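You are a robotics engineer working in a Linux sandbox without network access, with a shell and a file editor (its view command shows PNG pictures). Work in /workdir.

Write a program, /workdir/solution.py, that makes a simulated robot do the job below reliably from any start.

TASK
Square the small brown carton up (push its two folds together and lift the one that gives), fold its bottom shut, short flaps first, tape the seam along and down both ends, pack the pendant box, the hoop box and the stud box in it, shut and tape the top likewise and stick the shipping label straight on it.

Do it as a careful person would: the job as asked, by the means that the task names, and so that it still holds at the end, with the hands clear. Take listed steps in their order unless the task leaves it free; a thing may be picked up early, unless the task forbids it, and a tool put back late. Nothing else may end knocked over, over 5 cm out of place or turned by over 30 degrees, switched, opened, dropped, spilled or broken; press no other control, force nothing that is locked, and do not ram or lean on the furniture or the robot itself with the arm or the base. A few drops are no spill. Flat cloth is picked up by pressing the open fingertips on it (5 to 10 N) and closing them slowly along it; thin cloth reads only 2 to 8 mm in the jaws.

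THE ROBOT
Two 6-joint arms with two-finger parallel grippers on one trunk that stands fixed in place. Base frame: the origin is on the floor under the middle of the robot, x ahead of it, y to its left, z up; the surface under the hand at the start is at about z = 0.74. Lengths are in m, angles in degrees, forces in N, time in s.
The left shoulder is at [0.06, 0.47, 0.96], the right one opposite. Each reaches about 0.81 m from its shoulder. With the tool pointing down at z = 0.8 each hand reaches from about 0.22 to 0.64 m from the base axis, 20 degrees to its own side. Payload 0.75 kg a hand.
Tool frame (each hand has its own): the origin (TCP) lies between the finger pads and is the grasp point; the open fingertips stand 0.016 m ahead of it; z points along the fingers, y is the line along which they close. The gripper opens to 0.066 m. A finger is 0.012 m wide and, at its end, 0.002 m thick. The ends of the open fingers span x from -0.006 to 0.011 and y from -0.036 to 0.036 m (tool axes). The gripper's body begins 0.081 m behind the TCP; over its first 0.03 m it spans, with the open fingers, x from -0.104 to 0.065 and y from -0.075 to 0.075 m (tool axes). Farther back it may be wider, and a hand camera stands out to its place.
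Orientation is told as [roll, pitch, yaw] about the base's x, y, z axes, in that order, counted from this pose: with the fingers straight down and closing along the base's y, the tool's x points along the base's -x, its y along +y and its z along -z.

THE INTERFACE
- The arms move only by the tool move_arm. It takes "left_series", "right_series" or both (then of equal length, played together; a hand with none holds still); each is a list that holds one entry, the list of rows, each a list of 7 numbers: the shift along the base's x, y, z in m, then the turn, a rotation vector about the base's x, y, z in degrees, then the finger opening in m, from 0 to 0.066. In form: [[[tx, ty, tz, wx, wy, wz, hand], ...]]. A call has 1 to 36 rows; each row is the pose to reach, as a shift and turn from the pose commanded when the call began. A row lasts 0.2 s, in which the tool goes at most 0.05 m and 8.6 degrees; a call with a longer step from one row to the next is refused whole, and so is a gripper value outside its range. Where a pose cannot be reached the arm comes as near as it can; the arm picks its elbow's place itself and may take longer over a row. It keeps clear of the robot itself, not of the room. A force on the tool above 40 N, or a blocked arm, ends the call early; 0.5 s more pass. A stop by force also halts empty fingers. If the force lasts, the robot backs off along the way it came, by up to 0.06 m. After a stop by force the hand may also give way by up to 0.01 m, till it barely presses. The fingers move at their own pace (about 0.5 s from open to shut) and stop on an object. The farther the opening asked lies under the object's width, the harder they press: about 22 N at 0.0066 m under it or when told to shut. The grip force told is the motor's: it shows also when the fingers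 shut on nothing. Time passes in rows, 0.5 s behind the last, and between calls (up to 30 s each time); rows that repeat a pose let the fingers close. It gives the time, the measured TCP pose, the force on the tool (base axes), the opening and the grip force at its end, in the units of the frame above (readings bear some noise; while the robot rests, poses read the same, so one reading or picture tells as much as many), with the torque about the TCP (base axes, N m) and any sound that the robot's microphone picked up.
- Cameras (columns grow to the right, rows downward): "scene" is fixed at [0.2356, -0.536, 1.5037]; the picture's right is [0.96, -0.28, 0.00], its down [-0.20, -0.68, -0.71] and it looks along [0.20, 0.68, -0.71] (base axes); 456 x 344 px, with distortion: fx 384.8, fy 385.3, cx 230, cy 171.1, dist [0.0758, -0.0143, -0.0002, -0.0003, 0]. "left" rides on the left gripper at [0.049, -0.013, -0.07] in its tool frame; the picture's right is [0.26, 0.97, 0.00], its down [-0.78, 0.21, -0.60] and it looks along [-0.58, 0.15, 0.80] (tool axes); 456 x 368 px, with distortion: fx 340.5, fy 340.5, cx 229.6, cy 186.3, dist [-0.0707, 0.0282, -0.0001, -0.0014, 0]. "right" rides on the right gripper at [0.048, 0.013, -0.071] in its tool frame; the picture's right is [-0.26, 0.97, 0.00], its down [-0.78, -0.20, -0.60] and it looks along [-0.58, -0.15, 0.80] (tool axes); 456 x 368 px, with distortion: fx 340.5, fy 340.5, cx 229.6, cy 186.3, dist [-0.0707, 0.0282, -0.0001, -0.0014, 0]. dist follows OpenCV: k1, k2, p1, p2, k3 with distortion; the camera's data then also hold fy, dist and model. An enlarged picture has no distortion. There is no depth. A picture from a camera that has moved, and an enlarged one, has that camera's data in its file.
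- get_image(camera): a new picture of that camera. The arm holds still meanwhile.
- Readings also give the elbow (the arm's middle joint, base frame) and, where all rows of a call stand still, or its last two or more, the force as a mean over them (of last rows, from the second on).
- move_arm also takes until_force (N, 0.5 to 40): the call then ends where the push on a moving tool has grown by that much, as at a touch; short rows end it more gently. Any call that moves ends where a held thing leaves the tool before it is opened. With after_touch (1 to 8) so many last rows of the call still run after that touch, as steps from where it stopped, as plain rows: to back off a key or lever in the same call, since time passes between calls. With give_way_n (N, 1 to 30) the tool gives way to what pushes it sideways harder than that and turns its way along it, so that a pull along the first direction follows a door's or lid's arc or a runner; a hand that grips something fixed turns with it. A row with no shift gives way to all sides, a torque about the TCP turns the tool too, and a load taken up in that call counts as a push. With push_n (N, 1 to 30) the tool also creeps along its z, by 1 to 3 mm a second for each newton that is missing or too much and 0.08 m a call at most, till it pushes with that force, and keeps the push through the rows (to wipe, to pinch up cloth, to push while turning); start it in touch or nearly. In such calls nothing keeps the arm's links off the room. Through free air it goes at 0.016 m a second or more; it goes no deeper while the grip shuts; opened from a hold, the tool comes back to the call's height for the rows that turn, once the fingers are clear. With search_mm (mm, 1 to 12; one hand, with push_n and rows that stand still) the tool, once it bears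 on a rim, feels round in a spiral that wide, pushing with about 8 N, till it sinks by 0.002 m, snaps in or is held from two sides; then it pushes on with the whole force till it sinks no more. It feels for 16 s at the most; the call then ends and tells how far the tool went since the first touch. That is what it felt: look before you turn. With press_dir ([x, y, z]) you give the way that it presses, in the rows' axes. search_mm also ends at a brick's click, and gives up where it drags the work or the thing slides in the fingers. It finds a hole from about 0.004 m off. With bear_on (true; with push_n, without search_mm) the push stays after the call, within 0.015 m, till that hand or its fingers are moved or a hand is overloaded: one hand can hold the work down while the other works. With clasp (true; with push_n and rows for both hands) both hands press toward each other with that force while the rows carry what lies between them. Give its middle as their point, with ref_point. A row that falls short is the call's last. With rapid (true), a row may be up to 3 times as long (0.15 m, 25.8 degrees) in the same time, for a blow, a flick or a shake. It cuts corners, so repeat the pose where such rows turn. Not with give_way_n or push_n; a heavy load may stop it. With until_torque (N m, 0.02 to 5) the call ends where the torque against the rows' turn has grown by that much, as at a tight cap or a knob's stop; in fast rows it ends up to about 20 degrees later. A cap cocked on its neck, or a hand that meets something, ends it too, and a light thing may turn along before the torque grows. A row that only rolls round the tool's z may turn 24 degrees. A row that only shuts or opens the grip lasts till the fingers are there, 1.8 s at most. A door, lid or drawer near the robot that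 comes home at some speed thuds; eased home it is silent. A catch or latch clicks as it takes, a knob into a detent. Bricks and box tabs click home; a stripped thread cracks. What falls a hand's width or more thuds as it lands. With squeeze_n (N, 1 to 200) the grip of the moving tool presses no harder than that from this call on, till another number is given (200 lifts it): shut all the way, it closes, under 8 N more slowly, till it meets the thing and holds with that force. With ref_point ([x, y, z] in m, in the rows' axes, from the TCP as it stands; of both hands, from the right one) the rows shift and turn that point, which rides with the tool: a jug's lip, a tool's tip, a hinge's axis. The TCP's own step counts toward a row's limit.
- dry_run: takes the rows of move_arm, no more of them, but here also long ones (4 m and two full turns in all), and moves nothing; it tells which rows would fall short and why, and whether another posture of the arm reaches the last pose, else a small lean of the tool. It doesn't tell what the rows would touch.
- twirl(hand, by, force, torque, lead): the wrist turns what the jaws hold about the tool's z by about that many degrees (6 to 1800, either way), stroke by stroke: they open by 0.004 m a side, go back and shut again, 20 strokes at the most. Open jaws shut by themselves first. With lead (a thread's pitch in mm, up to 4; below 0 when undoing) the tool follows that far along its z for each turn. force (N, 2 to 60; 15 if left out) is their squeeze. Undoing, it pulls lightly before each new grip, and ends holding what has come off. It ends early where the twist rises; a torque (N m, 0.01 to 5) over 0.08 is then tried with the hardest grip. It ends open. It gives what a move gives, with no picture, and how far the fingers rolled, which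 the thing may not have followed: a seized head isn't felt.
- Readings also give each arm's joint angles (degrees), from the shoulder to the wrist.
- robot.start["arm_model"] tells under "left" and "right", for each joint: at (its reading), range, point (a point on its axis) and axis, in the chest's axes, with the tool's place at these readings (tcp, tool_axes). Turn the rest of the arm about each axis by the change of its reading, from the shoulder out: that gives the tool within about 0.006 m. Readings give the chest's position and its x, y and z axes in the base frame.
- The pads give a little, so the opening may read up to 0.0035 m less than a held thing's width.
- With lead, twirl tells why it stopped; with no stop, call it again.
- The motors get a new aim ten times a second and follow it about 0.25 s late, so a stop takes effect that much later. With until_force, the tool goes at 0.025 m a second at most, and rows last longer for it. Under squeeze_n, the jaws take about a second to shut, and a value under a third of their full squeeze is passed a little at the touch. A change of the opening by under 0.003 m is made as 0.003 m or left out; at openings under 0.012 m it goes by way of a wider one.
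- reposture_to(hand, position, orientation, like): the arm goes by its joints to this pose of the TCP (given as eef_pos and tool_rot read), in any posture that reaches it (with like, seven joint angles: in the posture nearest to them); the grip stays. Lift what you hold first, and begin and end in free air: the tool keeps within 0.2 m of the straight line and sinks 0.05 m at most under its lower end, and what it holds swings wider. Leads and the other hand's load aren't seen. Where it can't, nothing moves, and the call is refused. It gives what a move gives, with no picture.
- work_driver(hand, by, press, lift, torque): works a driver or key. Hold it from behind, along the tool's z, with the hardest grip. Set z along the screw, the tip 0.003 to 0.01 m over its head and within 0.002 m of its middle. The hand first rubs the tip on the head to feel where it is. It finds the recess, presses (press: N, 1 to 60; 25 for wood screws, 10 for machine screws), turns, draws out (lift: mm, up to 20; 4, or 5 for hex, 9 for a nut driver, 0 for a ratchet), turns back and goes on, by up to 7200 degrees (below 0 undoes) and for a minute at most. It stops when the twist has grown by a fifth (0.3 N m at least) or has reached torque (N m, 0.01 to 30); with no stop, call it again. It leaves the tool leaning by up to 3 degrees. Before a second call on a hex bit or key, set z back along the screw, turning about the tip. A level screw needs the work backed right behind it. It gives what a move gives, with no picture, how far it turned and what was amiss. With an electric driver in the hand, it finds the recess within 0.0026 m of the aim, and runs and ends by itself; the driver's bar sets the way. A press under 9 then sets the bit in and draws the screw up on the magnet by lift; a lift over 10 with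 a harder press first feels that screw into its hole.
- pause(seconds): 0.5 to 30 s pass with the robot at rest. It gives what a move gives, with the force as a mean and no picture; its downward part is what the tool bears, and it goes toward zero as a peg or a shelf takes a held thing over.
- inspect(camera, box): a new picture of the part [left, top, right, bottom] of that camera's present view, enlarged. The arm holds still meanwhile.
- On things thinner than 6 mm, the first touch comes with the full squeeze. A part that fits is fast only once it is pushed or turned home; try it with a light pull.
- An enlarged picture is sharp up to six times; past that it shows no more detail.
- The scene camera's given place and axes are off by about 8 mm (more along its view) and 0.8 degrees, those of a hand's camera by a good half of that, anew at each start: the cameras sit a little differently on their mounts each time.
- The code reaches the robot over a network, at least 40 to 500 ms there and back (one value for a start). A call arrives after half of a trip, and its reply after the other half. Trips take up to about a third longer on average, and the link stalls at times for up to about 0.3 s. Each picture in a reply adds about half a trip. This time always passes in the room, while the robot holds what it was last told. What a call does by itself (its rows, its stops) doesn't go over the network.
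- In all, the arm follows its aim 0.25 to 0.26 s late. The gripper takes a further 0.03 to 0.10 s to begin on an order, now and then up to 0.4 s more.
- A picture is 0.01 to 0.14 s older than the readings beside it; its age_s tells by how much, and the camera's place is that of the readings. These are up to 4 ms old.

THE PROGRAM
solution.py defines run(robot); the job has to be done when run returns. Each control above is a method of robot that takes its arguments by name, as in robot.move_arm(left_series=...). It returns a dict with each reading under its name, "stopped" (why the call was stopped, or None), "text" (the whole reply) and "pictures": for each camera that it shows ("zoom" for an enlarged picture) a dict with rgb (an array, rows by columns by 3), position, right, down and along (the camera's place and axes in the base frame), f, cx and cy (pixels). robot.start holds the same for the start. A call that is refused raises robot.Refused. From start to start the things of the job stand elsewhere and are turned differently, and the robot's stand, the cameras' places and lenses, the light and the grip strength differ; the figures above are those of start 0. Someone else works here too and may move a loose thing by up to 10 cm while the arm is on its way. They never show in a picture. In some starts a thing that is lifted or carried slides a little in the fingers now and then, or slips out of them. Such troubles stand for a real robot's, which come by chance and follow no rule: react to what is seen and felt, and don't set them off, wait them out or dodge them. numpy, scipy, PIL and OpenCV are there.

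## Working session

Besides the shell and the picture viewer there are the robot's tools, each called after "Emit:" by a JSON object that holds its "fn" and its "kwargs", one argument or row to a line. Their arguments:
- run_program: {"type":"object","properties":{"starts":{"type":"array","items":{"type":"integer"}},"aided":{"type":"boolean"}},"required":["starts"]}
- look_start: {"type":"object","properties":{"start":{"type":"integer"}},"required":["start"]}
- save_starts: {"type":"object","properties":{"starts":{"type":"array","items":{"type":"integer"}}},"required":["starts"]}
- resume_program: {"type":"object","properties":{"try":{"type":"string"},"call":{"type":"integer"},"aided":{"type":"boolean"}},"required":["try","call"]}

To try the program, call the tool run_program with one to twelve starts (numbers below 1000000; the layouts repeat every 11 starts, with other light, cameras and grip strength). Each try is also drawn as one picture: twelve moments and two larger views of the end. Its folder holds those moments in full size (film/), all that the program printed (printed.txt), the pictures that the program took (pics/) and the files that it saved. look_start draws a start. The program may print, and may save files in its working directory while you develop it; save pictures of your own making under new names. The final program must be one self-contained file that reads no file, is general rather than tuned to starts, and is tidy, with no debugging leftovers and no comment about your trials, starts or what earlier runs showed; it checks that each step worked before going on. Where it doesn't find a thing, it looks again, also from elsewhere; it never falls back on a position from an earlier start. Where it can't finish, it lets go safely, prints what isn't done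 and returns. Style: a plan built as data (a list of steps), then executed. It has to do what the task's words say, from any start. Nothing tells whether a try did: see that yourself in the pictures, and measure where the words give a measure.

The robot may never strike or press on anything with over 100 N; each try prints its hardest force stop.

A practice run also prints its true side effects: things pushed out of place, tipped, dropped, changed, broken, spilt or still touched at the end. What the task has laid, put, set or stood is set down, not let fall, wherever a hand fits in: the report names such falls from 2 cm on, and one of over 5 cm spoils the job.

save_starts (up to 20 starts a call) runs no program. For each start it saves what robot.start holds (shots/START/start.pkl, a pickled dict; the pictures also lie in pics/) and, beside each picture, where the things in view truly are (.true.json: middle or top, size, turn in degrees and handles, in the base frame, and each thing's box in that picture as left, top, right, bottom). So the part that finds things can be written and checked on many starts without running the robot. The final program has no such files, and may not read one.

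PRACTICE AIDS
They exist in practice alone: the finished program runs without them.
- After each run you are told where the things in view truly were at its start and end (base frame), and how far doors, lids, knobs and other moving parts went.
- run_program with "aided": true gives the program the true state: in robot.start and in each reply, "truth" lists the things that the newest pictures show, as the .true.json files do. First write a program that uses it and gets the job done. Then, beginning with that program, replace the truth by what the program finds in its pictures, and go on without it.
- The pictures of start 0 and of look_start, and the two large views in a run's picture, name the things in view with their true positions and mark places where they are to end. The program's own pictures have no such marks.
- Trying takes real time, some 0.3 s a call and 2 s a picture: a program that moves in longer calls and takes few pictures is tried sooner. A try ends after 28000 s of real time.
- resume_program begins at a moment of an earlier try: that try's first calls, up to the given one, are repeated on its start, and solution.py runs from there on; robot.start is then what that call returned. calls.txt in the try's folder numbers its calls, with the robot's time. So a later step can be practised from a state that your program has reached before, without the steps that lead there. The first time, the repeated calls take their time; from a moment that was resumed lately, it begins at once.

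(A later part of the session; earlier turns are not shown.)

```bash
cd /workdir && cat src/b_sight.py src/c_fit.py
```

```text
# ---------------------------------------------------------------- cameras

# Standard errors: the scene camera's place and turn, then for each arm its joints and its camera's place and turn.
ERRORS = np.r_[[0.006] * 3, [0.6] * 3, np.tile([.5, .5, .5, 2.5, 2.5, 2.5, .003, .003, .003, .4, .4, .4], 2)]
LID = TABLE + 0.034                             # the boxes' printed lids give the level
WOOD = (0, 0.25, 0.38)                          # lightness, redness and yellowness of the table and the card
LENS = np.array([0.0485, -0.013, -0.0705])      # the left camera in its tool's axes; the right one mirrors it
LENS_AXES = frame([-0.58, 0.15, 0.8], np.array([0.26, 0.97, 0]))


class View:
    """A picture freed of distortion, and the place from which it was taken."""

    def __init__(self, picture, hand=None):
        self.hand, self.q = hand, hand and hand.q_read
        self.focal = np.array([picture['f'], picture.get('fy', picture['f'])])
        self.middle = np.array([picture['cx'], picture['cy']])
        self.told = np.array(picture['position']), frame(picture['along'], np.array(picture['right']))
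        self.rgb = np.ascontiguousarray(picture['rgb'])
        self.size = self.rgb.shape[1::-1]
        if 'dist' in picture:
            matrix = np.r_[np.c_[np.diag(self.focal), self.middle], [UP]]
            maps = cv2.initUndistortRectifyMap(matrix, np.array(picture['dist']), None, matrix, self.size, cv2.CV_32F)
            self.rgb = cv2.remap(self.rgb, *maps, cv2.INTER_CUBIC, borderMode=cv2.BORDER_REPLICATE)

    def place(self, errors):
        """Sets the true place and axes, given the errors of the cameras and joints."""
        eye, axes = self.told
        if self.hand is None:
            self.eye, self.axes = eye + errors[:3], turn(errors[3:6]) @ axes
        else:
            own = errors[6:18] if self.hand.sign > 0 else errors[18:]
            (p, told), (true_p, true) = self.hand.fk(self.q), self.hand.fk(self.q + own[:6])
            self.eye = true_p + true @ (told.T @ (eye - p) + own[6:9])
            self.axes = true @ turn(own[9:]) @ told.T @ axes
        return self

    def project(self, points):
        local = (points - self.eye) @ self.axes
        return local[..., :2] / np.maximum(local[..., 2:], 0.01) * self.focal + self.middle

    def shows(self, pixels, border=3):
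        return np.all((pixels > border) & (pixels < np.subtract(self.size, border + 1)), -1)

    def local_rays(self, pixels):
        flat = (np.asarray(pixels, float) - self.middle) / self.focal
        return unit(np.concatenate([flat, np.ones_like(flat[..., :1])], -1))

    def on_level(self, pixels, z):
        """Where the rays through pixels meet a level plane."""
        rays = self.local_rays(pixels) @ self.axes.T
        return self.eye + rays * ((z - self.eye[2]) / np.minimum(rays[..., 2:], -0.02))

    def pixel_size(self, points):
        return norm(points - self.eye) / self.focal[0]

    def tones(self):
        """Lightness, redness and yellowness, as logarithms so that the light's strength drops out."""
        r, g, b = np.log(cv2.GaussianBlur(self.rgb.astype(np.float32), (0, 0), 0.9) + 10).transpose(2, 0, 1)
        return np.dstack([(r + g + b) / 3, r - g, g - b])

    def slopes(self):
        """The change of the tones along columns and rows, in units of a plain edge."""
        slopes = np.stack([cv2.Sobel(self.tones * np.float32([1, 2, 1.3]), cv2.CV_32F, 1 - k, k) / 8 for k in (0, 1)], 2)
        return slopes / max(0.018, 2.5 * np.median(np.sqrt((slopes ** 2).sum((2, 3)))))

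    def hues(self):
        """The tones set so that the wood has its known hue, which frees them of the camera's colour cast."""
        tones = self.tones[::3, ::3].reshape(-1, 3)
        wooden = (abs(tones[:, 1] - WOOD[1]) < 0.2) & (abs(tones[:, 2] - WOOD[2]) < 0.26) & (tones[:, 0] > 3.9)
        hues = self.tones - (np.median(tones[wooden], 0) - WOOD if wooden.sum() > 200 else (4.7, 0, 0))
        hues[..., 1:] /= np.maximum(norm(hues[..., 1:]) / 0.5, 1)[..., None]
        return hues

    def arms(self):
        """Where the picture is grey and not bright over some width, as the robot is."""
        dull = (norm(self.hues[..., 1:]) < 0.24) & (self.hues[..., 0] < 0.1)
        return cv2.dilate(cv2.morphologyEx(dull.astype(np.uint8), cv2.MORPH_OPEN, np.ones((7, 7))), np.ones((7, 7))) > 0

    def cover(self, middles, radii):
        """Counts balls as part of the arms."""
        for middle, radius in zip(middles, radii):
            if (middle - self.eye) @ self.axes[:, 2] > radius:
                centre, size = self.project(middle).astype(int).tolist(), int(radius / self.pixel_size(middle))
                self.arms = cv2.circle(self.arms.astype(np.uint8), centre, size, 1, -1) > 0

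    def at(self, image, pixels):
        column, row = np.clip(np.rint(pixels), 0, np.subtract(self.size, 1)).astype(int).T
        return image[row.T, column.T]


def features(view):
    """Rays to distinct spots of a picture, and their descriptions."""
    grey = cv2.cvtColor(view.rgb, cv2.COLOR_RGB2GRAY)
    bright = cv2.erode(cv2.blur(grey, (9, 9)), np.ones((7, 7))) > 0.45 * np.percentile(grey, 70)
    spots, looks = cv2.SIFT_create(900, contrastThreshold=0.015, enable_precise_upscale=True).detectAndCompute(
        grey, bright.astype(np.uint8))
    if looks is None:
        return np.zeros((0, 3)), np.zeros((0, 128))
    return view.local_rays([spot.pt for spot in spots]), np.sqrt(looks / looks.sum(1, keepdims=True))


def matches(a, b, seen_a, seen_b):
    """The pairs of spots that two views share."""
    if min(len(seen_a[0]), len(seen_b[0])) < 10:
        return np.zeros((0, 2), int)
    likeness = seen_a[1] @ seen_b[1].T
    second, first = np.sqrt(2.001 - 2 * np.partition(likeness, -2, 1)[:, -2:].T)
    j = likeness.argmax(1)
    i = np.flatnonzero((first < 0.82 * second) & (likeness.argmax(0)[j] == np.arange(len(j))))
    rays_a, rays_b = seen_a[0][i], seen_b[0][j[i]]
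    across = np.cross(rays_a @ a.axes.T, rays_b @ b.axes.T)
    near = abs(across @ (b.eye - a.eye)) < 0.06 * norm(across)
    if near.sum() >= 10:
        flat = [rays[near, :2] / rays[near, 2:] for rays in (rays_a, rays_b)]
        agree = cv2.findEssentialMat(*flat, np.eye(3), cv2.RANSAC, 0.99, 0.002, 300)[1]
        if agree is not None and agree.sum() >= 9:
            return np.c_[i, j[i]][near][agree.ravel() > 0]
    return np.zeros((0, 2), int)


def sightings(views):
    """For all spots seen three times or more: the view, the spot's number and the ray."""
    seen = [features(view) for view in views]
    first = np.cumsum([0] + [len(rays) for rays, _ in seen])
    links = np.vstack([matches(views[i], views[j], seen[i], seen[j]) + first[[i, j]]
                       for i, j in itertools.combinations(range(len(views)), 2) if views[i].hand or views[j].hand])
    spot = connected_components(coo_matrix((np.ones(len(links)), links.T), shape=(first[-1],) * 2), False)[1]
    view = np.repeat(np.arange(len(views)), np.diff(first))
    _, pair, count = np.unique(spot * 1000 + view, return_inverse=True, return_counts=True)
    keep = count[pair] == 1
    keep &= np.bincount(spot, keep)[spot] >= 3
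    return view[keep], np.unique(spot[keep], return_inverse=True)[1], np.vstack([rays for rays, _ in seen])[keep]


def adjust(views, errors):
    """Finds the errors with which the rays of all views meet. Also gives the spots and the well matched sightings."""
    view, spot, ray = sightings(views)
    gather = coo_matrix((np.ones(len(spot)), (spot, np.arange(len(spot))))).tocsr()

    def misses(guess, weight):
        for v in views:
            v.place(guess)
        eye, axes = np.array([v.eye for v in views])[view], np.array([v.axes for v in views])[view]
        along = np.einsum('nij,nj->ni', axes, ray)
        across = (np.eye(3) - along[:, :, None] * along[:, None]) * weight[:, None, None]
        points = np.linalg.solve((gather @ across.reshape(-1, 9)).reshape(-1, 3, 3) + 1e-9 * np.eye(3),
                                 (gather @ np.einsum('nij,nj->ni', across, eye))[..., None])[..., 0]
        local = np.einsum('nji,nj->ni', axes, points[spot] - eye)
        return 340 * (local[:, :2] / np.maximum(local[:, 2:], 0.03) - ray[:, :2] / ray[:, 2:]), points

    def residuals(guess):
        miss, points = misses(guess, weight)
        return np.r_[(miss * np.sqrt(weight)[:, None]).ravel() / scale, (points[lids, 2] - LID) / 0.002]

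    weight, lids = np.ones(len(spot)), []
    for round_ in range(18):
        miss, points = misses(errors, weight)
        scale = max(0.7, 1.2 * np.median(norm(miss)))
        weight = (1 + (norm(miss) / scale) ** 2) ** (-1 if round_ < 5 else -2) + 1e-6
        near = (abs(points[:, 2] - LID) < 0.01) & (gather @ (norm(miss) < 1.5) >= 4)
        if round_ >= 10 and near.sum() > 20:
            lids = near & (abs(points[:, 2] - np.median(points[near, 2])) < 0.002)
        now = residuals(errors)
        slope = np.array([(residuals(errors + step / 1000) - now) * 1000 for step in np.diag(ERRORS)])
        errors = errors - ERRORS * np.linalg.solve(slope @ slope.T + np.eye(len(errors)), slope @ now + errors / ERRORS)
    miss, points = misses(errors, weight)
    good = norm(miss) < 1.5
    return errors, points[np.bincount(spot, good) >= 3], np.bincount(view[good], minlength=len(views))


class Eyes:
    """Takes pictures and knows the errors of the cameras and joints."""

    def __init__(self, bot):
        self.bot, self.errors = bot, np.zeros(len(ERRORS))
        self.whole = self.look()

    def look(self, hand=None):
        camera = hand.side if hand else 'scene'
        return View(self.bot.call('get_image', camera=camera)['pictures'][camera], hand).place(self.errors)

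    def zoom(self, point, radius):
        """An enlarged scene picture of what lies round a point, or None if that is out of its sight."""
        middle = self.whole.project(point)
        half = radius * self.whole.focal[0] / norm(point - self.whole.eye) * np.array([1.15, 0.87])
        if not self.whole.shows(middle, -0.3 * half[1]):
            return None
        middle = np.clip(middle, half, self.whole.size - half)
        box = [int(edge) for edge in (*np.maximum(middle - half, 0), *(middle + half))]
        return View(self.bot.call('inspect', camera='scene', box=box)['pictures']['zoom']).place(self.errors)

    def calibrate(self, views):
        self.errors, points, counts = adjust(views, self.errors)
        self.whole.place(self.errors)
        for hand, offset in zip(self.bot.hands, (self.errors[6:12], self.errors[18:24])):
            hand.q, hand.offset = hand.q + offset - hand.offset, offset
            hand.p, hand.R = hand.fk(hand.q)
        return points, counts


# ---------------------------------------------------------------- fitting shapes to pictures
# A solid is a convex prism: its lower and its upper ring of corners. A shape gives solids for a vector of values.

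def prism(outline, low, high):
    return np.array([np.c_[outline, np.full(len(outline), z)] for z in (low, high)])


def slab(x, y, z):
    return prism([(x[0], y[0]), (x[1], y[0]), (x[1], y[1]), (x[0], y[1])], *z)


def drum(centre, radius, z):
    return prism([centre + radius * toward(a)[:2] for a in range(0, 360, 15)], *z)


def placed(solids, origin, axes):
    return [origin + solid @ axes.T for solid in solids]


def corners_of(solids):
    return np.vstack([solid.reshape(-1, 3) for solid in solids])


def faces(solid):
    """The outward normals of the sides and the two ends, and their offsets."""
    low, high = solid
    cap = np.cross(low[1] - low[0], low[2] - low[1])
    normals = unit(np.vstack([np.cross(np.roll(low, -1, 0) - low, high - low), cap, cap]))
    points = np.vstack([low, low[0], high[0]])
    normals *= np.sign(((points - solid.mean((0, 1))) * normals).sum(1))[:, None]
    return normals, (points * normals).sum(1)


def hidden(solids, eye, points):
    covered = np.zeros(len(points), bool)
    for solid in solids:
        normals, offsets = faces(solid)
        rate = (points - eye) @ normals.T + 1e-12
        meet = (offsets - 0.0002 - normals @ eye) / rate
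        covered |= np.where(rate < 0, meet, 0).max(1) < np.where(rate > 0, meet, 1).min(1).clip(max=1)
    return covered


class Edges:
    """Points along the edges of solids that can be seen from a place."""

    def __init__(self, solids, eye, spacing, only=None):
        pairs, first = [], 0
        for number, solid in enumerate(solids):
            ring = np.arange(solid.shape[1])
            normals, offsets = faces(solid)
            facing = (normals @ eye > offsets)[:-2]
            upright = ring if len(ring) == 4 else ring[facing != np.roll(facing, 1)]
            rims = np.c_[ring, np.roll(ring, -1)]
            if only is None or number in only:
                pairs += list(first + np.vstack([rims, rims + len(ring), np.c_[upright, upright + len(ring)]]))
            first += 2 * len(ring)
        corners = corners_of(solids)
        counts = [int(norm(corners[a] - corners[b]) / spacing + 0.75) for a, b in pairs]
        self.ends = np.repeat(pairs, counts, 0).T
        self.share = np.concatenate([(np.arange(n) + 0.5) / max(n, 1) for n in counts])[:, None]
        self.keep(~hidden(solids, eye, self.points(corners)))

    def keep(self, chosen):
        self.ends, self.share = self.ends[:, chosen], self.share[chosen]

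    def points(self, corners):
        return corners[self.ends[0]] * (1 - self.share) + corners[self.ends[1]] * self.share

    def across(self, view, corners):
        """The directions across the edges in a picture."""
        pixels = view.project(corners)
        return unit((pixels[self.ends[1]] - pixels[self.ends[0]] + 1e-9) @ [[0, 1], [-1, 0]])


def contrast(slopes, across):
    """How much of an edge there is across a direction."""
    x, y = across[..., :1], across[..., 1:]
    return norm(slopes[..., 0, :] * x + slopes[..., 1, :] * y) - norm(slopes[..., 1, :] * x - slopes[..., 0, :] * y)


def trace(view, solids, reach, masked, only=None, spacing=0.007):
    """Seeks the picture's edges beside those of the solids. Gives the edge points, their pixels, the directions
    across, how far off (in m) the picture's edges lie, and how plain they are."""
    corners, edges = corners_of(solids), Edges(solids, view.eye, spacing, only)
    pixels = view.project(edges.points(corners))
    edges.keep(view.shows(pixels) & ~(masked & view.at(view.arms, pixels)))
    points, across = edges.points(corners), edges.across(view, corners)
    pixels, size = view.project(points), view.pixel_size(points)
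    if not len(points):
        return edges, pixels, across, size, size
    steps = np.linspace(-1, 1, 21)
    offsets = np.maximum(reach / size, 1.5)[:, None] * steps
    probes = (pixels[:, None] + offsets[..., None] * across[:, None]).astype(np.float32)
    slopes = np.stack([cv2.remap(view.slopes[:, :, k], probes, None, cv2.INTER_LINEAR) for k in (0, 1)], 2)
    strength = contrast(slopes, across[:, None]) * ~(masked & view.at(view.arms, probes))
    peak = (strength >= np.roll(strength, 1, 1)) & (strength > np.roll(strength, -1, 1)) & (abs(steps) < 1)
    plain = np.tanh(strength.clip(0)) * peak
    best = np.arange(len(points)), (plain * (1 - 0.6 * steps ** 2)).argmax(1)
    return edges, pixels, across, offsets[best] * size, plain[best]


def fit(views, shape, values, spread, masked=True, reaches=(0.008, 0.006, 0.004, 0.003, 0.002, 0.002)):
    """Draws the shape's edges onto those of the pictures. The values keep within about their spread of the first."""
    first = values = np.array(values, float)
    free = np.diag(spread)[np.flatnonzero(spread)]
    for reach in reaches:
        solids, moved = shape(values), np.array([corners_of(shape(values + step / 100)) for step in free])
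        matrix, pull = np.eye(len(free)), free @ (first - values) / (free ** 2).sum(1)
        for view in views:
            edges, pixels, across, off, plain = trace(view, solids, reach, masked)
            size = view.pixel_size(edges.points(corners_of(solids)))
            slope = np.array([((view.project(edges.points(c)) - pixels) * across).sum(1) * size * 100 for c in moved])
            weight = plain ** 2 / (1 + (2.5 * off / reach) ** 2) / 0.003 ** 2
            matrix, pull = matrix + slope * weight @ slope.T, pull + slope * weight @ off
        values = values + np.linalg.solve(matrix, pull) @ free
    return values


def agreement(views, solids, masked=True, only=None, reach=0.0015):
    """The share of the solids' visible edges that the pictures show."""
    plain = np.concatenate([trace(view, solids, reach, masked, only)[4] for view in views])
    return plain.sum() / (len(plain) + 5)


def sweep(views, shape, values, reach, turns, step, masked=True, count=3):
    """Tries a shape, whose first values are x, y and yaw, all over a patch of the table. Gives the best places."""
    line = np.arange(-reach, reach + 1e-6, step)
    shifts = np.array([(x, y, 0) for x in line for y in line], np.float32)
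    scores = np.zeros((len(turns), len(shifts)))
    for view in views:
        width = 2 * int(0.6 * step / view.pixel_size(at_height(values, TABLE)) + 0.5) + 1
        maps = np.array([cv2.dilate(np.tanh(contrast(view.slopes, toward(a)[:2]).clip(0) / 1.5) * ~(masked & view.arms),
                                    np.ones((width, width))) for a in range(0, 180, 15)])
        maps = maps - 0.8 * np.array([cv2.blur(m, (5 * width, 5 * width)) for m in maps])
        maps[:, [0, -1]] = maps[:, :, [0, -1]] = 0
        for k, angle in enumerate(turns):
            solids = shape(np.r_[values[:2], values[2] + angle, values[3:]])
            corners, edges = corners_of(solids), Edges(solids, view.eye, 2.5 * step)
            kind = np.rint(heading(edges.across(view, corners).T) / 15).astype(int) % 12
            pixels = view.project(edges.points(corners) + shifts[:, None])
            column, row = np.clip(np.rint(pixels), 0, np.subtract(view.size, 1)).astype(int).transpose(2, 0, 1)
            scores[k] += maps[kind, row, column].sum(1) / np.sqrt(len(kind))
    found = []
    for _ in range(count):
        k, j = np.unravel_index(scores.argmax(), scores.shape)
        found.append(np.r_[values[:2] + shifts[j, :2], values[2] + turns[k], values[3:]])
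        scores[np.ix_(abs(wrap(np.subtract(turns, turns[k]))) < 7, norm(shifts - shifts[j]) < 2.5 * step)] = -np.inf
    return found


def best_fit(views, shape, guesses, spread, masked=True):
    """The best of the fits from several guesses, and its agreement."""
    fits = [fit(views, shape, guess, spread, masked) for guess in guesses]
    return max(((values, agreement(views, shape(values), masked)) for values in fits), key=lambda pair: pair[1])
```

```bash
cd /workdir && cat src/d_things.py
```

```text
# ---------------------------------------------------------------- the things of the job

HALF_LONG, HALF_WIDE, CARD = 0.1, 0.075, 0.004      # the carton's inside, and its card
LONG_RIM, SHORT_RIM, FLAP = 0.0457, 0.0418, 0.076   # the hinges' distance from the middle, and the flaps' length
BOX = np.array([0.09, 0.055, 0.034])
LABEL, LABEL_LEVEL = np.array([0.09, 0.06]), TABLE + 0.075
BOX_HUES = {'pendant box': (-0.17, 0.3, -0.4), 'hoop box': (-0.1, -0.49, 0), 'stud box': (0.52, 0.13, 0.21)}
WHITE, RED = (0.6, 0.06, 0.06), (-0.3, 0.49, 0.07)
CELL = 0.005
GRID = np.stack(np.meshgrid(np.arange(0.14, 0.8, CELL), np.arange(-0.75, 0.75, CELL), [0], indexing='ij'), -1)[:, :, 0]

# The tape gun's axes start at its hub: x from the handle to the nose, z up as it lies on the table.
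ROLLER, HANDLE, GUN_LEVEL = np.array([0.1075, -0.06, 0]), np.array([-0.0835, -0.027, 0]), TABLE + 0.029
GUN = [slab((-0.187, -0.0585), (-0.038, -0.016), (-0.015, 0.015)), drum(np.zeros(2), 0.054, (-0.024, 0.024)),
       drum(np.zeros(2), 0.038, (0.024, 0.026)), drum(ROLLER[:2], 0.0125, (-0.024, 0.026))]


def carton_solids(corner, folds, legs):
    """The walls, with those flaps that are not folded yet, and the upper flaps. x runs along the carton and z through it.
    Walls and folds go left, right, near, far."""
    long, wide = HALF_LONG * X, HALF_WIDE * toward(corner)
    walls, flaps = [], []
    for k, (middle, along) in enumerate(((-long, wide), (long, wide), (-wide, long), (wide, long))):
        out = np.cross(unit(along), UP)
        out *= np.sign(out @ middle)
        half, middle, across, rim = norm(along), middle + CARD / 2 * out, (-CARD / 2, CARD / 2), (SHORT_RIM, LONG_RIM)[k // 2]
        height = -rim - FLAP * legs, rim + FLAP * (folds is None)
        walls += placed([slab((-half, half), across, height)], middle, np.c_[unit(along), out, UP])
        if folds is not None:
            flaps += placed([slab((0.002 - half, half - 0.002), across, (0, FLAP))], middle + rim * UP,
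                            np.c_[unit(along), arc(folds[k], out, 1), arc(90 + folds[k], out, 1)])
    return walls + flaps


def likeness(views, points, hue, masked=False):
    """How much the pictures show a hue at each of the points, from 0 to 1."""
    total, seen, leeway = 0, 0, (0.45 if hue[0] > 0 else 0.9, 0.2, 0.2)
    for view in views:
        pixels = view.project(points)
        valid = view.shows(pixels) & ~(masked & view.at(view.arms, pixels))
        total, seen = total + valid * np.exp(-norm((view.at(view.hues, pixels) - hue) / leeway) ** 2), seen + valid
    return total / (seen + 0.3)


def peaks(image, count):
    """The places on the table at which a map stands out from what lies round them."""
    image = cv2.blur(image, (11, 11)) - 1.5 * cv2.blur(image, (35, 35))
    for _ in range(count):
        place = GRID[np.unravel_index(image.argmax(), image.shape)]
        image[norm(GRID - place) < 0.05] = -1
        yield place


class Thing:
    """Something to be found in pictures. Its values begin with x, y and yaw."""
    level, hue, patch = TABLE, None, None   # the height, hue and half size of a plain part round its origin
    radius, masked, enough, sure = 0.09, True, 0.4, 0.6
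    spread, turns = [0.01, 0.01, 5], np.arange(0, 180, 6.0)

    def __init__(self, name):
        self.name, self.values = name, np.zeros(len(self.spread))

    @property
    def centre(self):
        return at_height(self.values, self.level)

    @property
    def axes(self):
        return spin(self.values[2])

    def facing(self, views, point):
        """The views that show a point best."""
        views = [view for view in views if view.shows(view.project(point), 15)]
        return sorted(views, key=lambda view: norm(view.project(point) - np.divide(view.size, 2)))[:6]

    def score(self, views, values):
        score = agreement(views, self.shape(values), self.masked)
        if self.hue is not None:
            spots = np.array(list(itertools.product(*np.outer(self.patch, np.linspace(-1, 1, 7)), [0])))
            points = at_height(values, self.level) + spots @ spin(values[2]).T
            score *= min(1, 3.5 * likeness(views, points, self.hue, self.masked).mean())
        return score

    def best(self, views, values, reach, turns, step, count=2):
        views = self.facing(views, at_height(values, self.level))
        fits = [fit(views, self.shape, guess, self.spread, self.masked)
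                for guess in sweep(views, self.shape, values, reach, turns, step, self.masked, count if views else 0)]
        return max([(self.score(views, found), found) for found in fits], key=lambda pair: pair[0], default=(0, values))

    def anywhere(self, views):
        places = peaks(likeness(views, GRID + self.level * UP, self.hue), 4)
        return [self.best(views, place, 0.024, self.turns, 0.004) for place in places]

    def update(self, views, near=True, far=True):
        """Seeks it near where it was, then farther off. Tells whether it was found."""
        results = [self.best(views, self.values, 0.021, np.arange(-9, 10, 3.0), 0.003) if near else (0, self.values)]
        if views and far and results[0][0] < self.sure:
            results += self.anywhere(views)
        self.quality, values = max(results, key=lambda pair: pair[0])
        if self.quality >= self.enough:
            self.values = values
        return self.quality >= self.enough


class Box(Thing):
    level, patch = LID, (0.038, 0.021)

    def __init__(self, name):
        super().__init__(name)
        self.hue = BOX_HUES[name]

    def shape(self, values):
        return placed([slab(*np.outer(BOX, [-0.5, 0.5]))], at_height(values, LID - BOX[2] / 2), spin(values[2]))


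class Label(Thing):
    """The label on its feeder; its yaw points from the free end inward."""
    level, hue, patch, radius, masked, turns = LABEL_LEVEL, WHITE, (0.04, 0.026), 0.11, False, np.arange(-60, 61, 5.0)

    @property
    def tip(self):
        return self.centre - LABEL[0] / 2 * self.axes[:, 0]

    def shape(self, values):
        solids = [slab(*np.outer(LABEL, [-0.5, 0.5]), (-0.0005, 0)),
                  slab((-0.021, 0.097), (-0.06, 0.06), (TABLE - LABEL_LEVEL, -0.001))]
        return placed(solids, at_height(values, LABEL_LEVEL), spin(values[2]))


class Gun(Thing):
    level, hue, patch, radius, turns = GUN_LEVEL + 0.026, RED, (0.024, 0.024), 0.17, np.arange(-180, 180, 5.0)

    def shape(self, values):
        return placed(GUN, at_height(values, GUN_LEVEL), spin(values[2]))


class Blank(Thing):
    """The carton on its side: x, y and yaw of the wall on the table, and the angle at which the next one rises."""
    radius, enough, sure, spread = 0.23, 0.42, 0.6, [0.01, 0.01, 5, 3]

    @property
    def hinge(self):
        """The middle of the right edge of the wall on the table."""
        return self.centre + HALF_LONG * self.axes[:, 0] + CARD / 2 * UP

    def shape(self, values):
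        axes = np.c_[toward(values[2]), UP, toward(values[2] - 90)]
        middle = at_height(values, TABLE + CARD) + axes @ (HALF_WIDE * toward(values[3]))
        return placed(carton_solids(values[3], None, True), middle, axes)

    def anywhere(self, views):
        if self.values[3] > 10:
            return [self.best(views, np.r_[self.values[:3], rise], 0.12, np.arange(-12, 13, 4.0), 0.006, 1)
                    for rise in range(4, 95, 8)]

        def outline(values):
            return placed([slab((-0.177, 0.177), (-0.12, 0.12), (0, 2 * CARD))], at_height(values, TABLE), spin(values[2]))

        patch, results = np.array([0.42, 0.15, TABLE]), []
        for x, y, yaw in sweep(self.facing(views, patch), outline, patch * [1, 1, 0], 0.24, np.arange(0, 180, 3.0), 0.008):
            for way in (yaw, yaw - 180):
                guess = np.r_[[x, y] - HALF_WIDE * toward(way)[:2], way, 2]
                results.append(self.best(views, guess, 0.009, np.arange(-3, 4, 1.5), 0.003, 1))
        return results


class Carton(Thing):
    """The carton on end: x, y and yaw, the angle of its corners, and how far the four upper flaps are folded."""
    radius, enough, sure, spread = 0.17, 0.28, 0.42, [0.01, 0.01, 5, 4, 6, 6, 6, 6]
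    legs = True     # the lower flaps are still open, and it stands on them

    @property
    def middle(self):
        return at_height(self.values, TABLE + LONG_RIM + (FLAP if self.legs else CARD / 2))

    @property
    def level(self):
        return self.middle[2] + SHORT_RIM

    @property
    def folds(self):
        return self.values[4:]

    def shape(self, values):
        return placed(carton_solids(values[3], values[4:], self.legs), at_height(values, self.middle[2]), spin(values[2]))

    def anywhere(self, views):
        return [self.best(views, self.values, 0.12, np.arange(-36, 37, 4.0), 0.006, 3)]

    def read_fold(self, views, k, low, high):
        """Finds how far a flap is folded, between two bounds."""
        def shown(angle):
            self.values[4 + k] = angle
            solids = self.shape(self.values)
            return sum((trace(view, solids, 0.0025, True, [4 + k])[4] - 0.3).sum() for view in views)

        self.values = self.values.copy()
        self.values[4 + k] = max(np.arange(low, high + 1, 2.5), key=shown)


def table_edge(wood):
    """How far ahead of the robot the table begins, given a map of where wood shows."""
    profile = np.percentile(wood[:45, 40:200], 70, axis=1)
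    return GRID[np.flatnonzero(profile < 0.5 * np.median(profile[-8:])).max(initial=0), 0, 0]


def bare_up_to(wood, near, right, left):
    """How far ahead a strip of the table is bare."""
    x, y = GRID[:, 0, 0], GRID[0, :, 1]
    taken = (cv2.medianBlur(wood.astype(np.float32), 5)[:, (y > right) & (y < left)] < 0.25).sum(1) > 3
    return x[taken & (x > near)].min(initial=x[-1])
```

```bash
cd /workdir && cat src/e_job.py src/f_boxes.py src/g_erect.py
```

```text
# ---------------------------------------------------------------- looking and reaching

PARK = np.array([0.0, -40, 135, 0, 75, 0])
# Postures from which the hand cameras see the table from many sides.
LOOKS = np.array([[82, -10, 138, -85, 57, -25], [28, 17, 82, 7, 76, -80], [25, 4, 96, 9, 57, -117],
                  [6, 17, 97, -108, -88, -146], [6, -2, 140, 101, 69, 16], [87, 28, 80, 110, -64, 41],
                  [86, 43, 61, 108, -93, 87], [85, -9, 139, 89, -64, 149], [51, 46, 37, 8, 86, 122],
                  [59, 36, 58, -3, 81, 78]], float)
SIGHT = unit([-0.43, 0, 0.89])      # the way in which a hand camera looks past the fingers


class Bench:
    """Knows where the things are, and gets the hands to them."""

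    def __init__(self, robot):
        self.bot = Bot(robot)
        self.left, self.right = self.hands = self.bot.hands
        self.eyes = Eyes(self.bot)
        self.boxes = {name: Box(name) for name in BOX_HUES}
        self.label, self.gun, self.blank, self.carton = Label('label'), Gun('tape gun'), Blank('carton'), Carton('carton')

    def park(self, *hands):
        for hand in hands or self.hands:
            if abs(hand.q - PARK).max() > 3:
                self.bot.move_joints(hand, PARK)

    def survey(self):
        """Looks at the table from many sides, which tells the errors of joints and cameras, and finds all things."""
        blocks = self.bot.blocks
        blocks.update(things=Block((0.6, 0), (0.9, 1.4), TABLE + 0.11), back=Block((0.85, 0), (0.56, 1.4), 1.1))
        for hand in self.hands:
            self.bot.hop(hand, hand.q - [0, 2, 0, 0, 0, 0])
        self.park()
        views = [self.eyes.zoom(np.array([x, y, LID]), 0.17) for x, y in ((.42, -.1), (.42, .15), (.42, .4), (.62, .2))]
        views = [view for view in views if view]
        for hand in self.hands:
            for q in LOOKS:
                self.bot.move_joints(hand, q)
                views.append(self.eyes.look(hand))
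            self.park(hand)
        self.eyes.calibrate(views)
        for thing in (*self.boxes.values(), self.label, self.gun, self.blank):
            if not thing.update(views, near=False):
                raise Failed(f'the {thing.name} is not to be seen')
            self.note(thing)
        wood = likeness(views, GRID + TABLE * UP, WOOD, True)
        self.edge = table_edge(wood)
        del blocks['things'], blocks['back']
        blocks['leaflet'] = Block((bare_up_to(wood, 0.5, 0.25, 0.38) + 0.25, 0.45), (0.4, 0.7), 1.1)
        blocks['display'] = Block((bare_up_to(wood, 0.4, -0.65, -0.3) + 0.2, -0.65), (0.4, 0.6), 1.1)
        blocks['wall'] = Block((0.5, self.gun.values[1] + 0.35), (1, 0.4), 1.6)

    def note(self, thing):
        """Has the arms keep clear of a thing."""
        along, yaw = thing.axes[:, 0], thing.values[2]
        if isinstance(thing, Box):
            block = Block(thing.centre, BOX[:2], LID, yaw)
        elif thing is self.label:
            block = Block(thing.centre + 0.026 * along, (0.142, 0.12), LABEL_LEVEL, yaw)
        elif thing is self.gun:
            block = Block(thing.centre - 0.034 * along, (0.31, 0.13), thing.level, yaw)
        elif thing is self.blank:
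            run, rise = 2 * HALF_WIDE * toward(thing.values[3])[:2]
            block = Block(thing.centre + run / 2 * along, (0.21 + abs(run), 0.24), TABLE + 2 * CARD + rise, yaw)
        else:
            block = Block(thing.centre, (0.208, 0.158), thing.level + 0.008 + FLAP * cos(thing.folds.min()), yaw)
        self.bot.blocks[thing.name] = block

    def glance(self, thing):
        """Pictures of a thing from all cameras that face it."""
        views = [self.eyes.zoom(thing.centre, thing.radius)]
        for hand in self.hands:
            ray = (thing.centre - hand.pos) @ hand.rot - LENS * [1, hand.sign, 1]
            if 0.1 < norm(ray) < 0.6 and unit(ray) @ (LENS_AXES[:, 2] * [1, hand.sign, 1]) > cos(28):
                views.append(self.eyes.look(hand))
        views = [view for view in views if view]
        for view, hand in itertools.product(views, self.hands):
            middles, radii = hand.balls(hand.q_read + hand.offset)
            view.cover(middles[0, len(GRIPPER):-6], radii[len(GRIPPER):-6])
        return views

    def peer(self, hand, point, aside=0):
        """Holds a hand's camera over a place, if it can."""
        course = heading(point - hand.shoulder)
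        for lean, distance, swing in itertools.product((0, 15, -15, 30), (0.28, 0.22), (aside, aside / 2, -20, 20)):
            axes = tilt(course + swing, lean)
            pose = point - axes @ (distance * SIGHT + LENS), axes, OPEN
            q = self.bot.posture_for(hand, [pose], margin=0.03)
            if q is not None and self.bot.apart(hand, q)[0] > 0.05:
                self.bot.travel(hand, [pose])
                return True
        return False

    def find(self, thing, free=None):
        """Looks where a thing is now. The free hands may move for a better view."""
        free, found = self.hands if free is None else free, thing.update(self.glance(thing))
        for aside in (0, 40, -40) if free else ():
            if found:
                break
            self.park(*free)
            views = [self.eyes.zoom(thing.centre, thing.radius + 0.1)]
            for hand in free:
                if self.peer(hand, thing.centre, aside):
                    views.append(self.eyes.look(hand))
                    self.park(hand)
            found = thing.update([view for view in views if view])
        if not found:
            raise Failed(f'the {thing.name} is not to be seen')
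        self.note(thing)

    def choose(self, route, options, ignore=()):
        """The first option, a hand and what else a route takes, with which that hand can go the route."""
        return next((option for option in options if self.bot.posture_for(option[0], route(*option), ignore) is not None), None)

    def approach(self, thing, route, options, ignore=(), free=None):
        """Brings a hand to the start of a route at a thing and makes sure that the thing is still there."""
        for _ in range(4):
            option = self.choose(route, options, (thing.name, *ignore))
            if option is None:
                break
            hand = option[0]
            self.bot.travel(hand, route(*option), (thing.name, *ignore))
            self.find(thing, free)
            poses = route(*option)
            if norm(poses[0][0] - hand.p) < 0.025 and norm(turn_of(poses[0][1] @ hand.R.T)) < 12:
                self.bot.fly(hand, poses[0])
                return hand, poses
        raise Failed(f'no hand gets at the {thing.name}')

    def drag(self, thing, hands, spot, top, shift, swing=0):
        """Presses the spread fingertips on a spot of a thing and draws it along the table."""
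        def route(hand, lean, roll, way):
            axes = tilt(thing.values[2] + way, lean, roll)
            tip = at_height(thing.centre + thing.axes @ spot, top + 0.003)
            return [by_tip(tip + 0.09 * UP + 0.03 * axes[:, 0], axes, OPEN), by_tip(tip, axes), by_tip(tip + shift, spin(swing) @ axes)]

        ways = (0, 180) if thing is self.blank else (90, -90)
        options = list(itertools.product(hands, (0, 15, 28), (0, 180), ways))
        hand, (_, start, end) = self.approach(thing, route, options, ['table', *self.boxes])
        self.bot.fly(hand, (start[0] + 0.012 * UP,))
        self.bot.go(hand, start, step=0.006)
        self.bot.go(hand, start, start, start, (end[0] + 0.004 * unit(shift + 1e-9), end[1]), step=0.012, swing=3, push_n=7)
        self.bot.shift(hand, 0.05 * UP, step=0.02)
        self.bot.hop(hand, hand.q - [0, 4, 0, 0, 0, 0])
        thing.values = thing.values + np.r_[shift[:2] + ((np.eye(3) - spin(swing)) @ thing.axes @ spot)[:2], swing,
                                            np.zeros(len(thing.values) - 3)]
        self.note(thing)


# ---------------------------------------------------------------- the boxes

BOX_GRIP = LID - 0.002      # the TCP's height on a box


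class Boxes(Bench):
    def holds_box(self, hand):
        return BOX[1] - 0.008 < hand.width < BOX[1] + 0.005

    def take_box(self, hand, pose):
        self.bot.fly(hand, (pose[0] + 0.028 * UP,), step=0.02)
        self.bot.settle({hand: hand.p})
        self.bot.go(hand, pose, step=0.008)
        self.bot.grip(hand, 0)

    def move_box(self, box, goal, via):
        """Carries a box low over the table and sets it down lengthwise to the robot's side."""
        def route(hand, way, lean, roll, end):
            axes = tilt(box.values[2] + way, lean, roll)
            grip, low = at_height(box.centre, BOX_GRIP), BOX_GRIP + 0.019
            return [(grip + 0.08 * UP + 0.04 * axes[:, 0], axes, OPEN), (grip, axes), (at_height(grip, low), axes),
                    (at_height(via, low), tilt(end, lean, roll)), (at_height(goal, low),), (at_height(goal, BOX_GRIP),)]

        def options(hand):
            return [(hand, way, lean, roll, end) for lean in (0, 15, 28) for roll in (0, 180) for way in (0, 180)
                    for end in (90, -90)]

        ignore = (*self.boxes, 'label', 'carton')
        for _ in range(6):
            if norm(box.centre - at_height(goal, LID)) < 0.02 and abs(wrap(box.values[2] - 90, 180)) < 15:
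                return
            beside = box.centre + np.outer([-0.055, 0.055], box.axes[:, 1])
            if self.bot.blocks['label'].distance(beside).min() < 0.005:
                self.drag(box, (self.right, self.left), np.zeros(3), LID, -0.06 * self.label.axes[:, 0])
                continue
            hand, stop = self.right, goal
            if self.choose(route, options(hand), ignore) is None:
                self.park(self.right)
                hand, stop, kept = self.left, np.array([self.edge + 0.12, 0]), (goal, via)
                goal = via = stop
            _, poses = self.approach(box, route, options(hand), ignore)
            self.take_box(hand, poses[1])
            if self.holds_box(hand):
                height = hand.pos[2]
                self.bot.fly(hand, *poses[2:5], step=0.025)
            if self.holds_box(hand):
                self.bot.go(hand, (at_height(hand.p, height + 0.001),), step=0.005)
                box.values = np.r_[stop, 90]
            self.bot.grip(hand, OPEN)
            self.bot.fly(hand, (hand.p + 0.08 * UP,))
            self.find(box)
            if hand is self.left:
                goal, via = kept
                self.park(hand)
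        raise Failed(f'the {box.name} does not get out of the way')

    def clear_boxes(self):
        """Lines the boxes up at the right, to make room for the carton."""
        x = max(self.edge + 0.075, 0.29)
        via = np.array([x, -0.3])
        for y, box in zip((-0.6, -0.49, -0.38), sorted(self.boxes.values(), key=lambda box: norm(box.values[:2] - via))):
            self.move_box(box, np.array([x, y]), via)
        self.park()


# ---------------------------------------------------------------- squaring the carton up

class Erecting(Bench):
    def slide_blank(self):
        """Draws the flat carton to where both hands reach its folds."""
        blank = self.blank
        place = np.array([min(np.clip(self.edge + 0.115, 0.31, 0.35), self.label.tip[0] - 0.135), 0.02, TABLE])
        for _ in range(8):
            swing, spot, goal = wrap(-90 - blank.values[2]), 0.02 * X, place
            if abs(swing) > 15:
                spot, goal = HALF_WIDE * X, np.array([0.365, 0.21, TABLE])
            shift = goal - blank.centre - blank.axes @ spot
            if abs(swing) < 5 and abs(shift[0]) < 0.012 and abs(shift[1]) < 0.02:
                return
            self.drag(blank, [self.left], spot, TABLE + 0.01, shift, swing)
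            self.peer(self.left, blank.centre + 0.05 * blank.axes[:, 0])
            self.find(blank)
        raise Failed('the flat carton does not slide into place')

    def touch_table(self, hand, tip, axes):
        poses = [by_tip(at_height(tip, TABLE + z), axes, 0) for z in (0.08, 0.03, 0.014)]
        self.bot.travel(hand, poses, ['table', 'carton'])
        self.bot.fly(hand, poses[1])
        self.bot.go(hand, poses[2], step=0.008)
        if not self.bot.touch(hand, -UP, 0.036):
            raise Failed(f'the {hand.side} hand does not feel the table')

    def feel(self, hand, direction, height):
        """Steps along at one height till the hand is held back."""
        for _ in range(14):
            self.bot.shift(hand, 0.005 * direction + 0.7 * (height - hand.pos[2]) * UP)
            if -hand.lag @ direction > 0.005:
                return
        raise Failed('the folds of the carton are not where they were seen')

    def lift_fold(self):
        """Pushes the folds together and lifts the right one, which gives."""
        bot, left, right, blank = self.bot, self.left, self.right, self.blank
        yaw, u = blank.values[2], blank.axes[:, 0]
        self.touch_table(left, blank.centre - 0.12 * u, tilt(yaw, 19, 180))
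        self.touch_table(right, blank.centre + 0.27 * u, tilt(yaw + 180, 15))
        height = right.pos[2] + 0.005
        bot.go(right, (at_height(right.p, height),))
        self.feel(right, -u, height)
        hinge = right.pos + TIP * right.R[:, 2] - 0.015 * u - arc(2, u, 2 * HALF_WIDE)

        def at(rise):
            ease = np.clip((rise - 35) / 30, 0, 1) * (0.009 * u - 0.003 * UP)
            return by_tip(hinge + arc(rise, u, 2 * HALF_WIDE) + ease, tilt(yaw + 180, 15 + rise / 4))

        bot.go(right, *map(at, (10, 20, 30, 40, 50, 60, 70, 77)), step=0.01)
        bot.go(right, *map(at, range(70, 29, -10)), step=0.02)
        bot.fly(right, (right.p + 0.07 * u + 0.02 * UP,))
        blank.values = np.r_[blank.values[:2] - 0.015 * u[:2], yaw, 30]
        self.find(blank, ())

    def overbend(self):
        """Takes the raised fold between the spread fingers and bends it well past square, since it springs back."""
        bot, left, right, blank = self.bot, self.left, self.right, self.blank
        yaw, u = blank.values[2], blank.axes[:, 0]

        def at(rise, up=0.0, lean=20.0):
            axes = tilt(yaw + 180, lean, 90)
            front = axes[:, 1] * -np.sign(axes[:, 1] @ u)
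            return by_tip(hinge + arc(rise, u, 2 * HALF_WIDE) + up * UP - OPEN / 2 * front, axes, OPEN)

        hinge = blank.hinge - 0.03 * u + 0.006 * UP
        start = at(18)
        bot.fly(right, (start[0] + 0.03 * u + 0.07 * UP, *start[1:]), (start[0] + 0.04 * UP,))
        bot.go(right, start, step=0.012)
        self.feel(right, -u, start[0][2])
        hinge = hinge + right.p - start[0]
        bot.go(right, *[at(rise, 0.002) for rise in range(26, 51, 8)], step=0.01)
        heel = left.p + left.R @ [-0.006, 0, TIP]
        bot.go(left, *[by_tip(heel + 0.006 * axes[:, 0], axes) for axes in (tilt(yaw, lean, 180) for lean in (25, 31, 37))], swing=3)
        bot.go(right, at(60, 0.001), at(70, 0, 18), at(80, -0.001, 15), at(87, -0.003, 12), at(90, -0.006, 12), step=0.01)
        bot.shift(left, 0.012 * UP - 0.02 * u, step=0.01)
        bot.fly(left, (left.p - 0.1 * u + 0.04 * UP,), (left.p - 0.15 * u + 0.15 * UP,))
        bot.go(right, *[at(rise, np.interp(rise, [100, 120], [-0.007, 0]), np.interp(rise, [90, 110, 143], [12, 10, 22]))
                        for rise in (100, 110, 120, 130, 137, 143)], step=0.01)
        bot.go(right, *[at(rise, 0.004, 16) for rise in range(132, 91, -10)], step=0.01)
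        bot.fly(right, (right.p + 0.04 * u + 0.06 * UP,), (right.p + 0.2 * u + 0.08 * UP,))
        blank.values = np.r_[blank.values[:3], 86]
        self.note(blank)
        self.find(blank)

    def clasp(self, thing, route, offset=0.0):
        """Clasps the carton by its ends between the spread fingertips of both hands, and carries it.
        The route gives its middle, its axes (along, bottom to top, across) and the hands' lean toward its top."""
        def pose(hand, middle, axes, lean, gap, up=0.0):
            tip = middle + axes @ [-hand.sign * gap, 0, offset] + up * UP
            return by_tip(tip, axes @ frame([hand.sign * cos(lean), sin(lean), 0], -Y), OPEN)

        def both(stops, gap, **options):
            self.bot.play({hand: [pose(hand, *stop, gap) for stop in stops] for hand in self.hands}, **options)

        wall = HALF_LONG + CARD
        for _ in range(4):
            stops = route()
            for hand in self.hands:
                self.bot.travel(hand, [pose(hand, *stops[0], wall + 0.06, 0.04), *[pose(hand, *stop, wall) for stop in stops]],
                                [thing.name, 'label', 'tape gun'], 0.002)
            self.find(thing)
            if all(norm(pose(hand, *route()[0], wall + 0.06, 0.04)[0] - hand.p) < 0.02 for hand in self.hands):
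                break
        first, *stops = route()
        both([first], wall + 0.04, free=True)
        both([first], wall + 0.022, free=True, step=0.01)
        both([first], wall - 0.011, free=True, step=0.008)
        tips = [hand.pos + TIP * hand.rot[:, 2] for hand in self.hands]
        gap = (tips[1] - tips[0]) @ first[1][:, 0] / 2
        for hand in self.hands:
            hand.p = pose(hand, *first, gap)[0]
        both(stops[:-1], gap, step=0.015, swing=5)
        both(stops[-1:], gap, step=0.004)
        both(stops[-1:], gap + 0.022, step=0.006, free=True)
        self.bot.play({hand: [pose(hand, *stops[-1], wall + 0.03, 0.005), pose(hand, *stops[-1], wall + 0.05, 0.04)]
                       for hand in self.hands}, free=True, step=0.015)

    def work_place(self):
        """Where both hands reach all flaps and the gun can pass: x, y and yaw."""
        return np.array([max(0.4, self.edge + 0.125), 0.145, -104])

    def stand_up(self):
        """Stands the open carton on its top flaps, with its bottom up."""
        blank, carton, (x, y, yaw) = self.blank, self.carton, self.work_place()

        def route():
            middle = blank.centre + CARD * UP + arc(blank.values[3], blank.axes[:, 0], HALF_WIDE)
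            stops = [(middle, blank.axes, 15), (middle + 0.018 * UP, blank.axes, 15)]
            for angle in range(0, 91, 10):
                height = TABLE + 0.018 + (LONG_RIM + FLAP) * sin(angle) + (HALF_WIDE + CARD) * cos(angle)
                place = np.interp(angle, [0, 90], [max(middle[0], 0.335), x]), y, height
                stops.append((np.array(place), spin(np.interp(angle, [0, 90], [-90, yaw])) @ turn(-angle * X), 15))
            return stops + [(stops[-1][0] - 0.018 * UP, *stops[-1][1:])]

        self.clasp(blank, route, 0.022)
        carton.values = np.r_[x, y, yaw, 90, 0, 0, 0, 0]
        self.find(carton)
```

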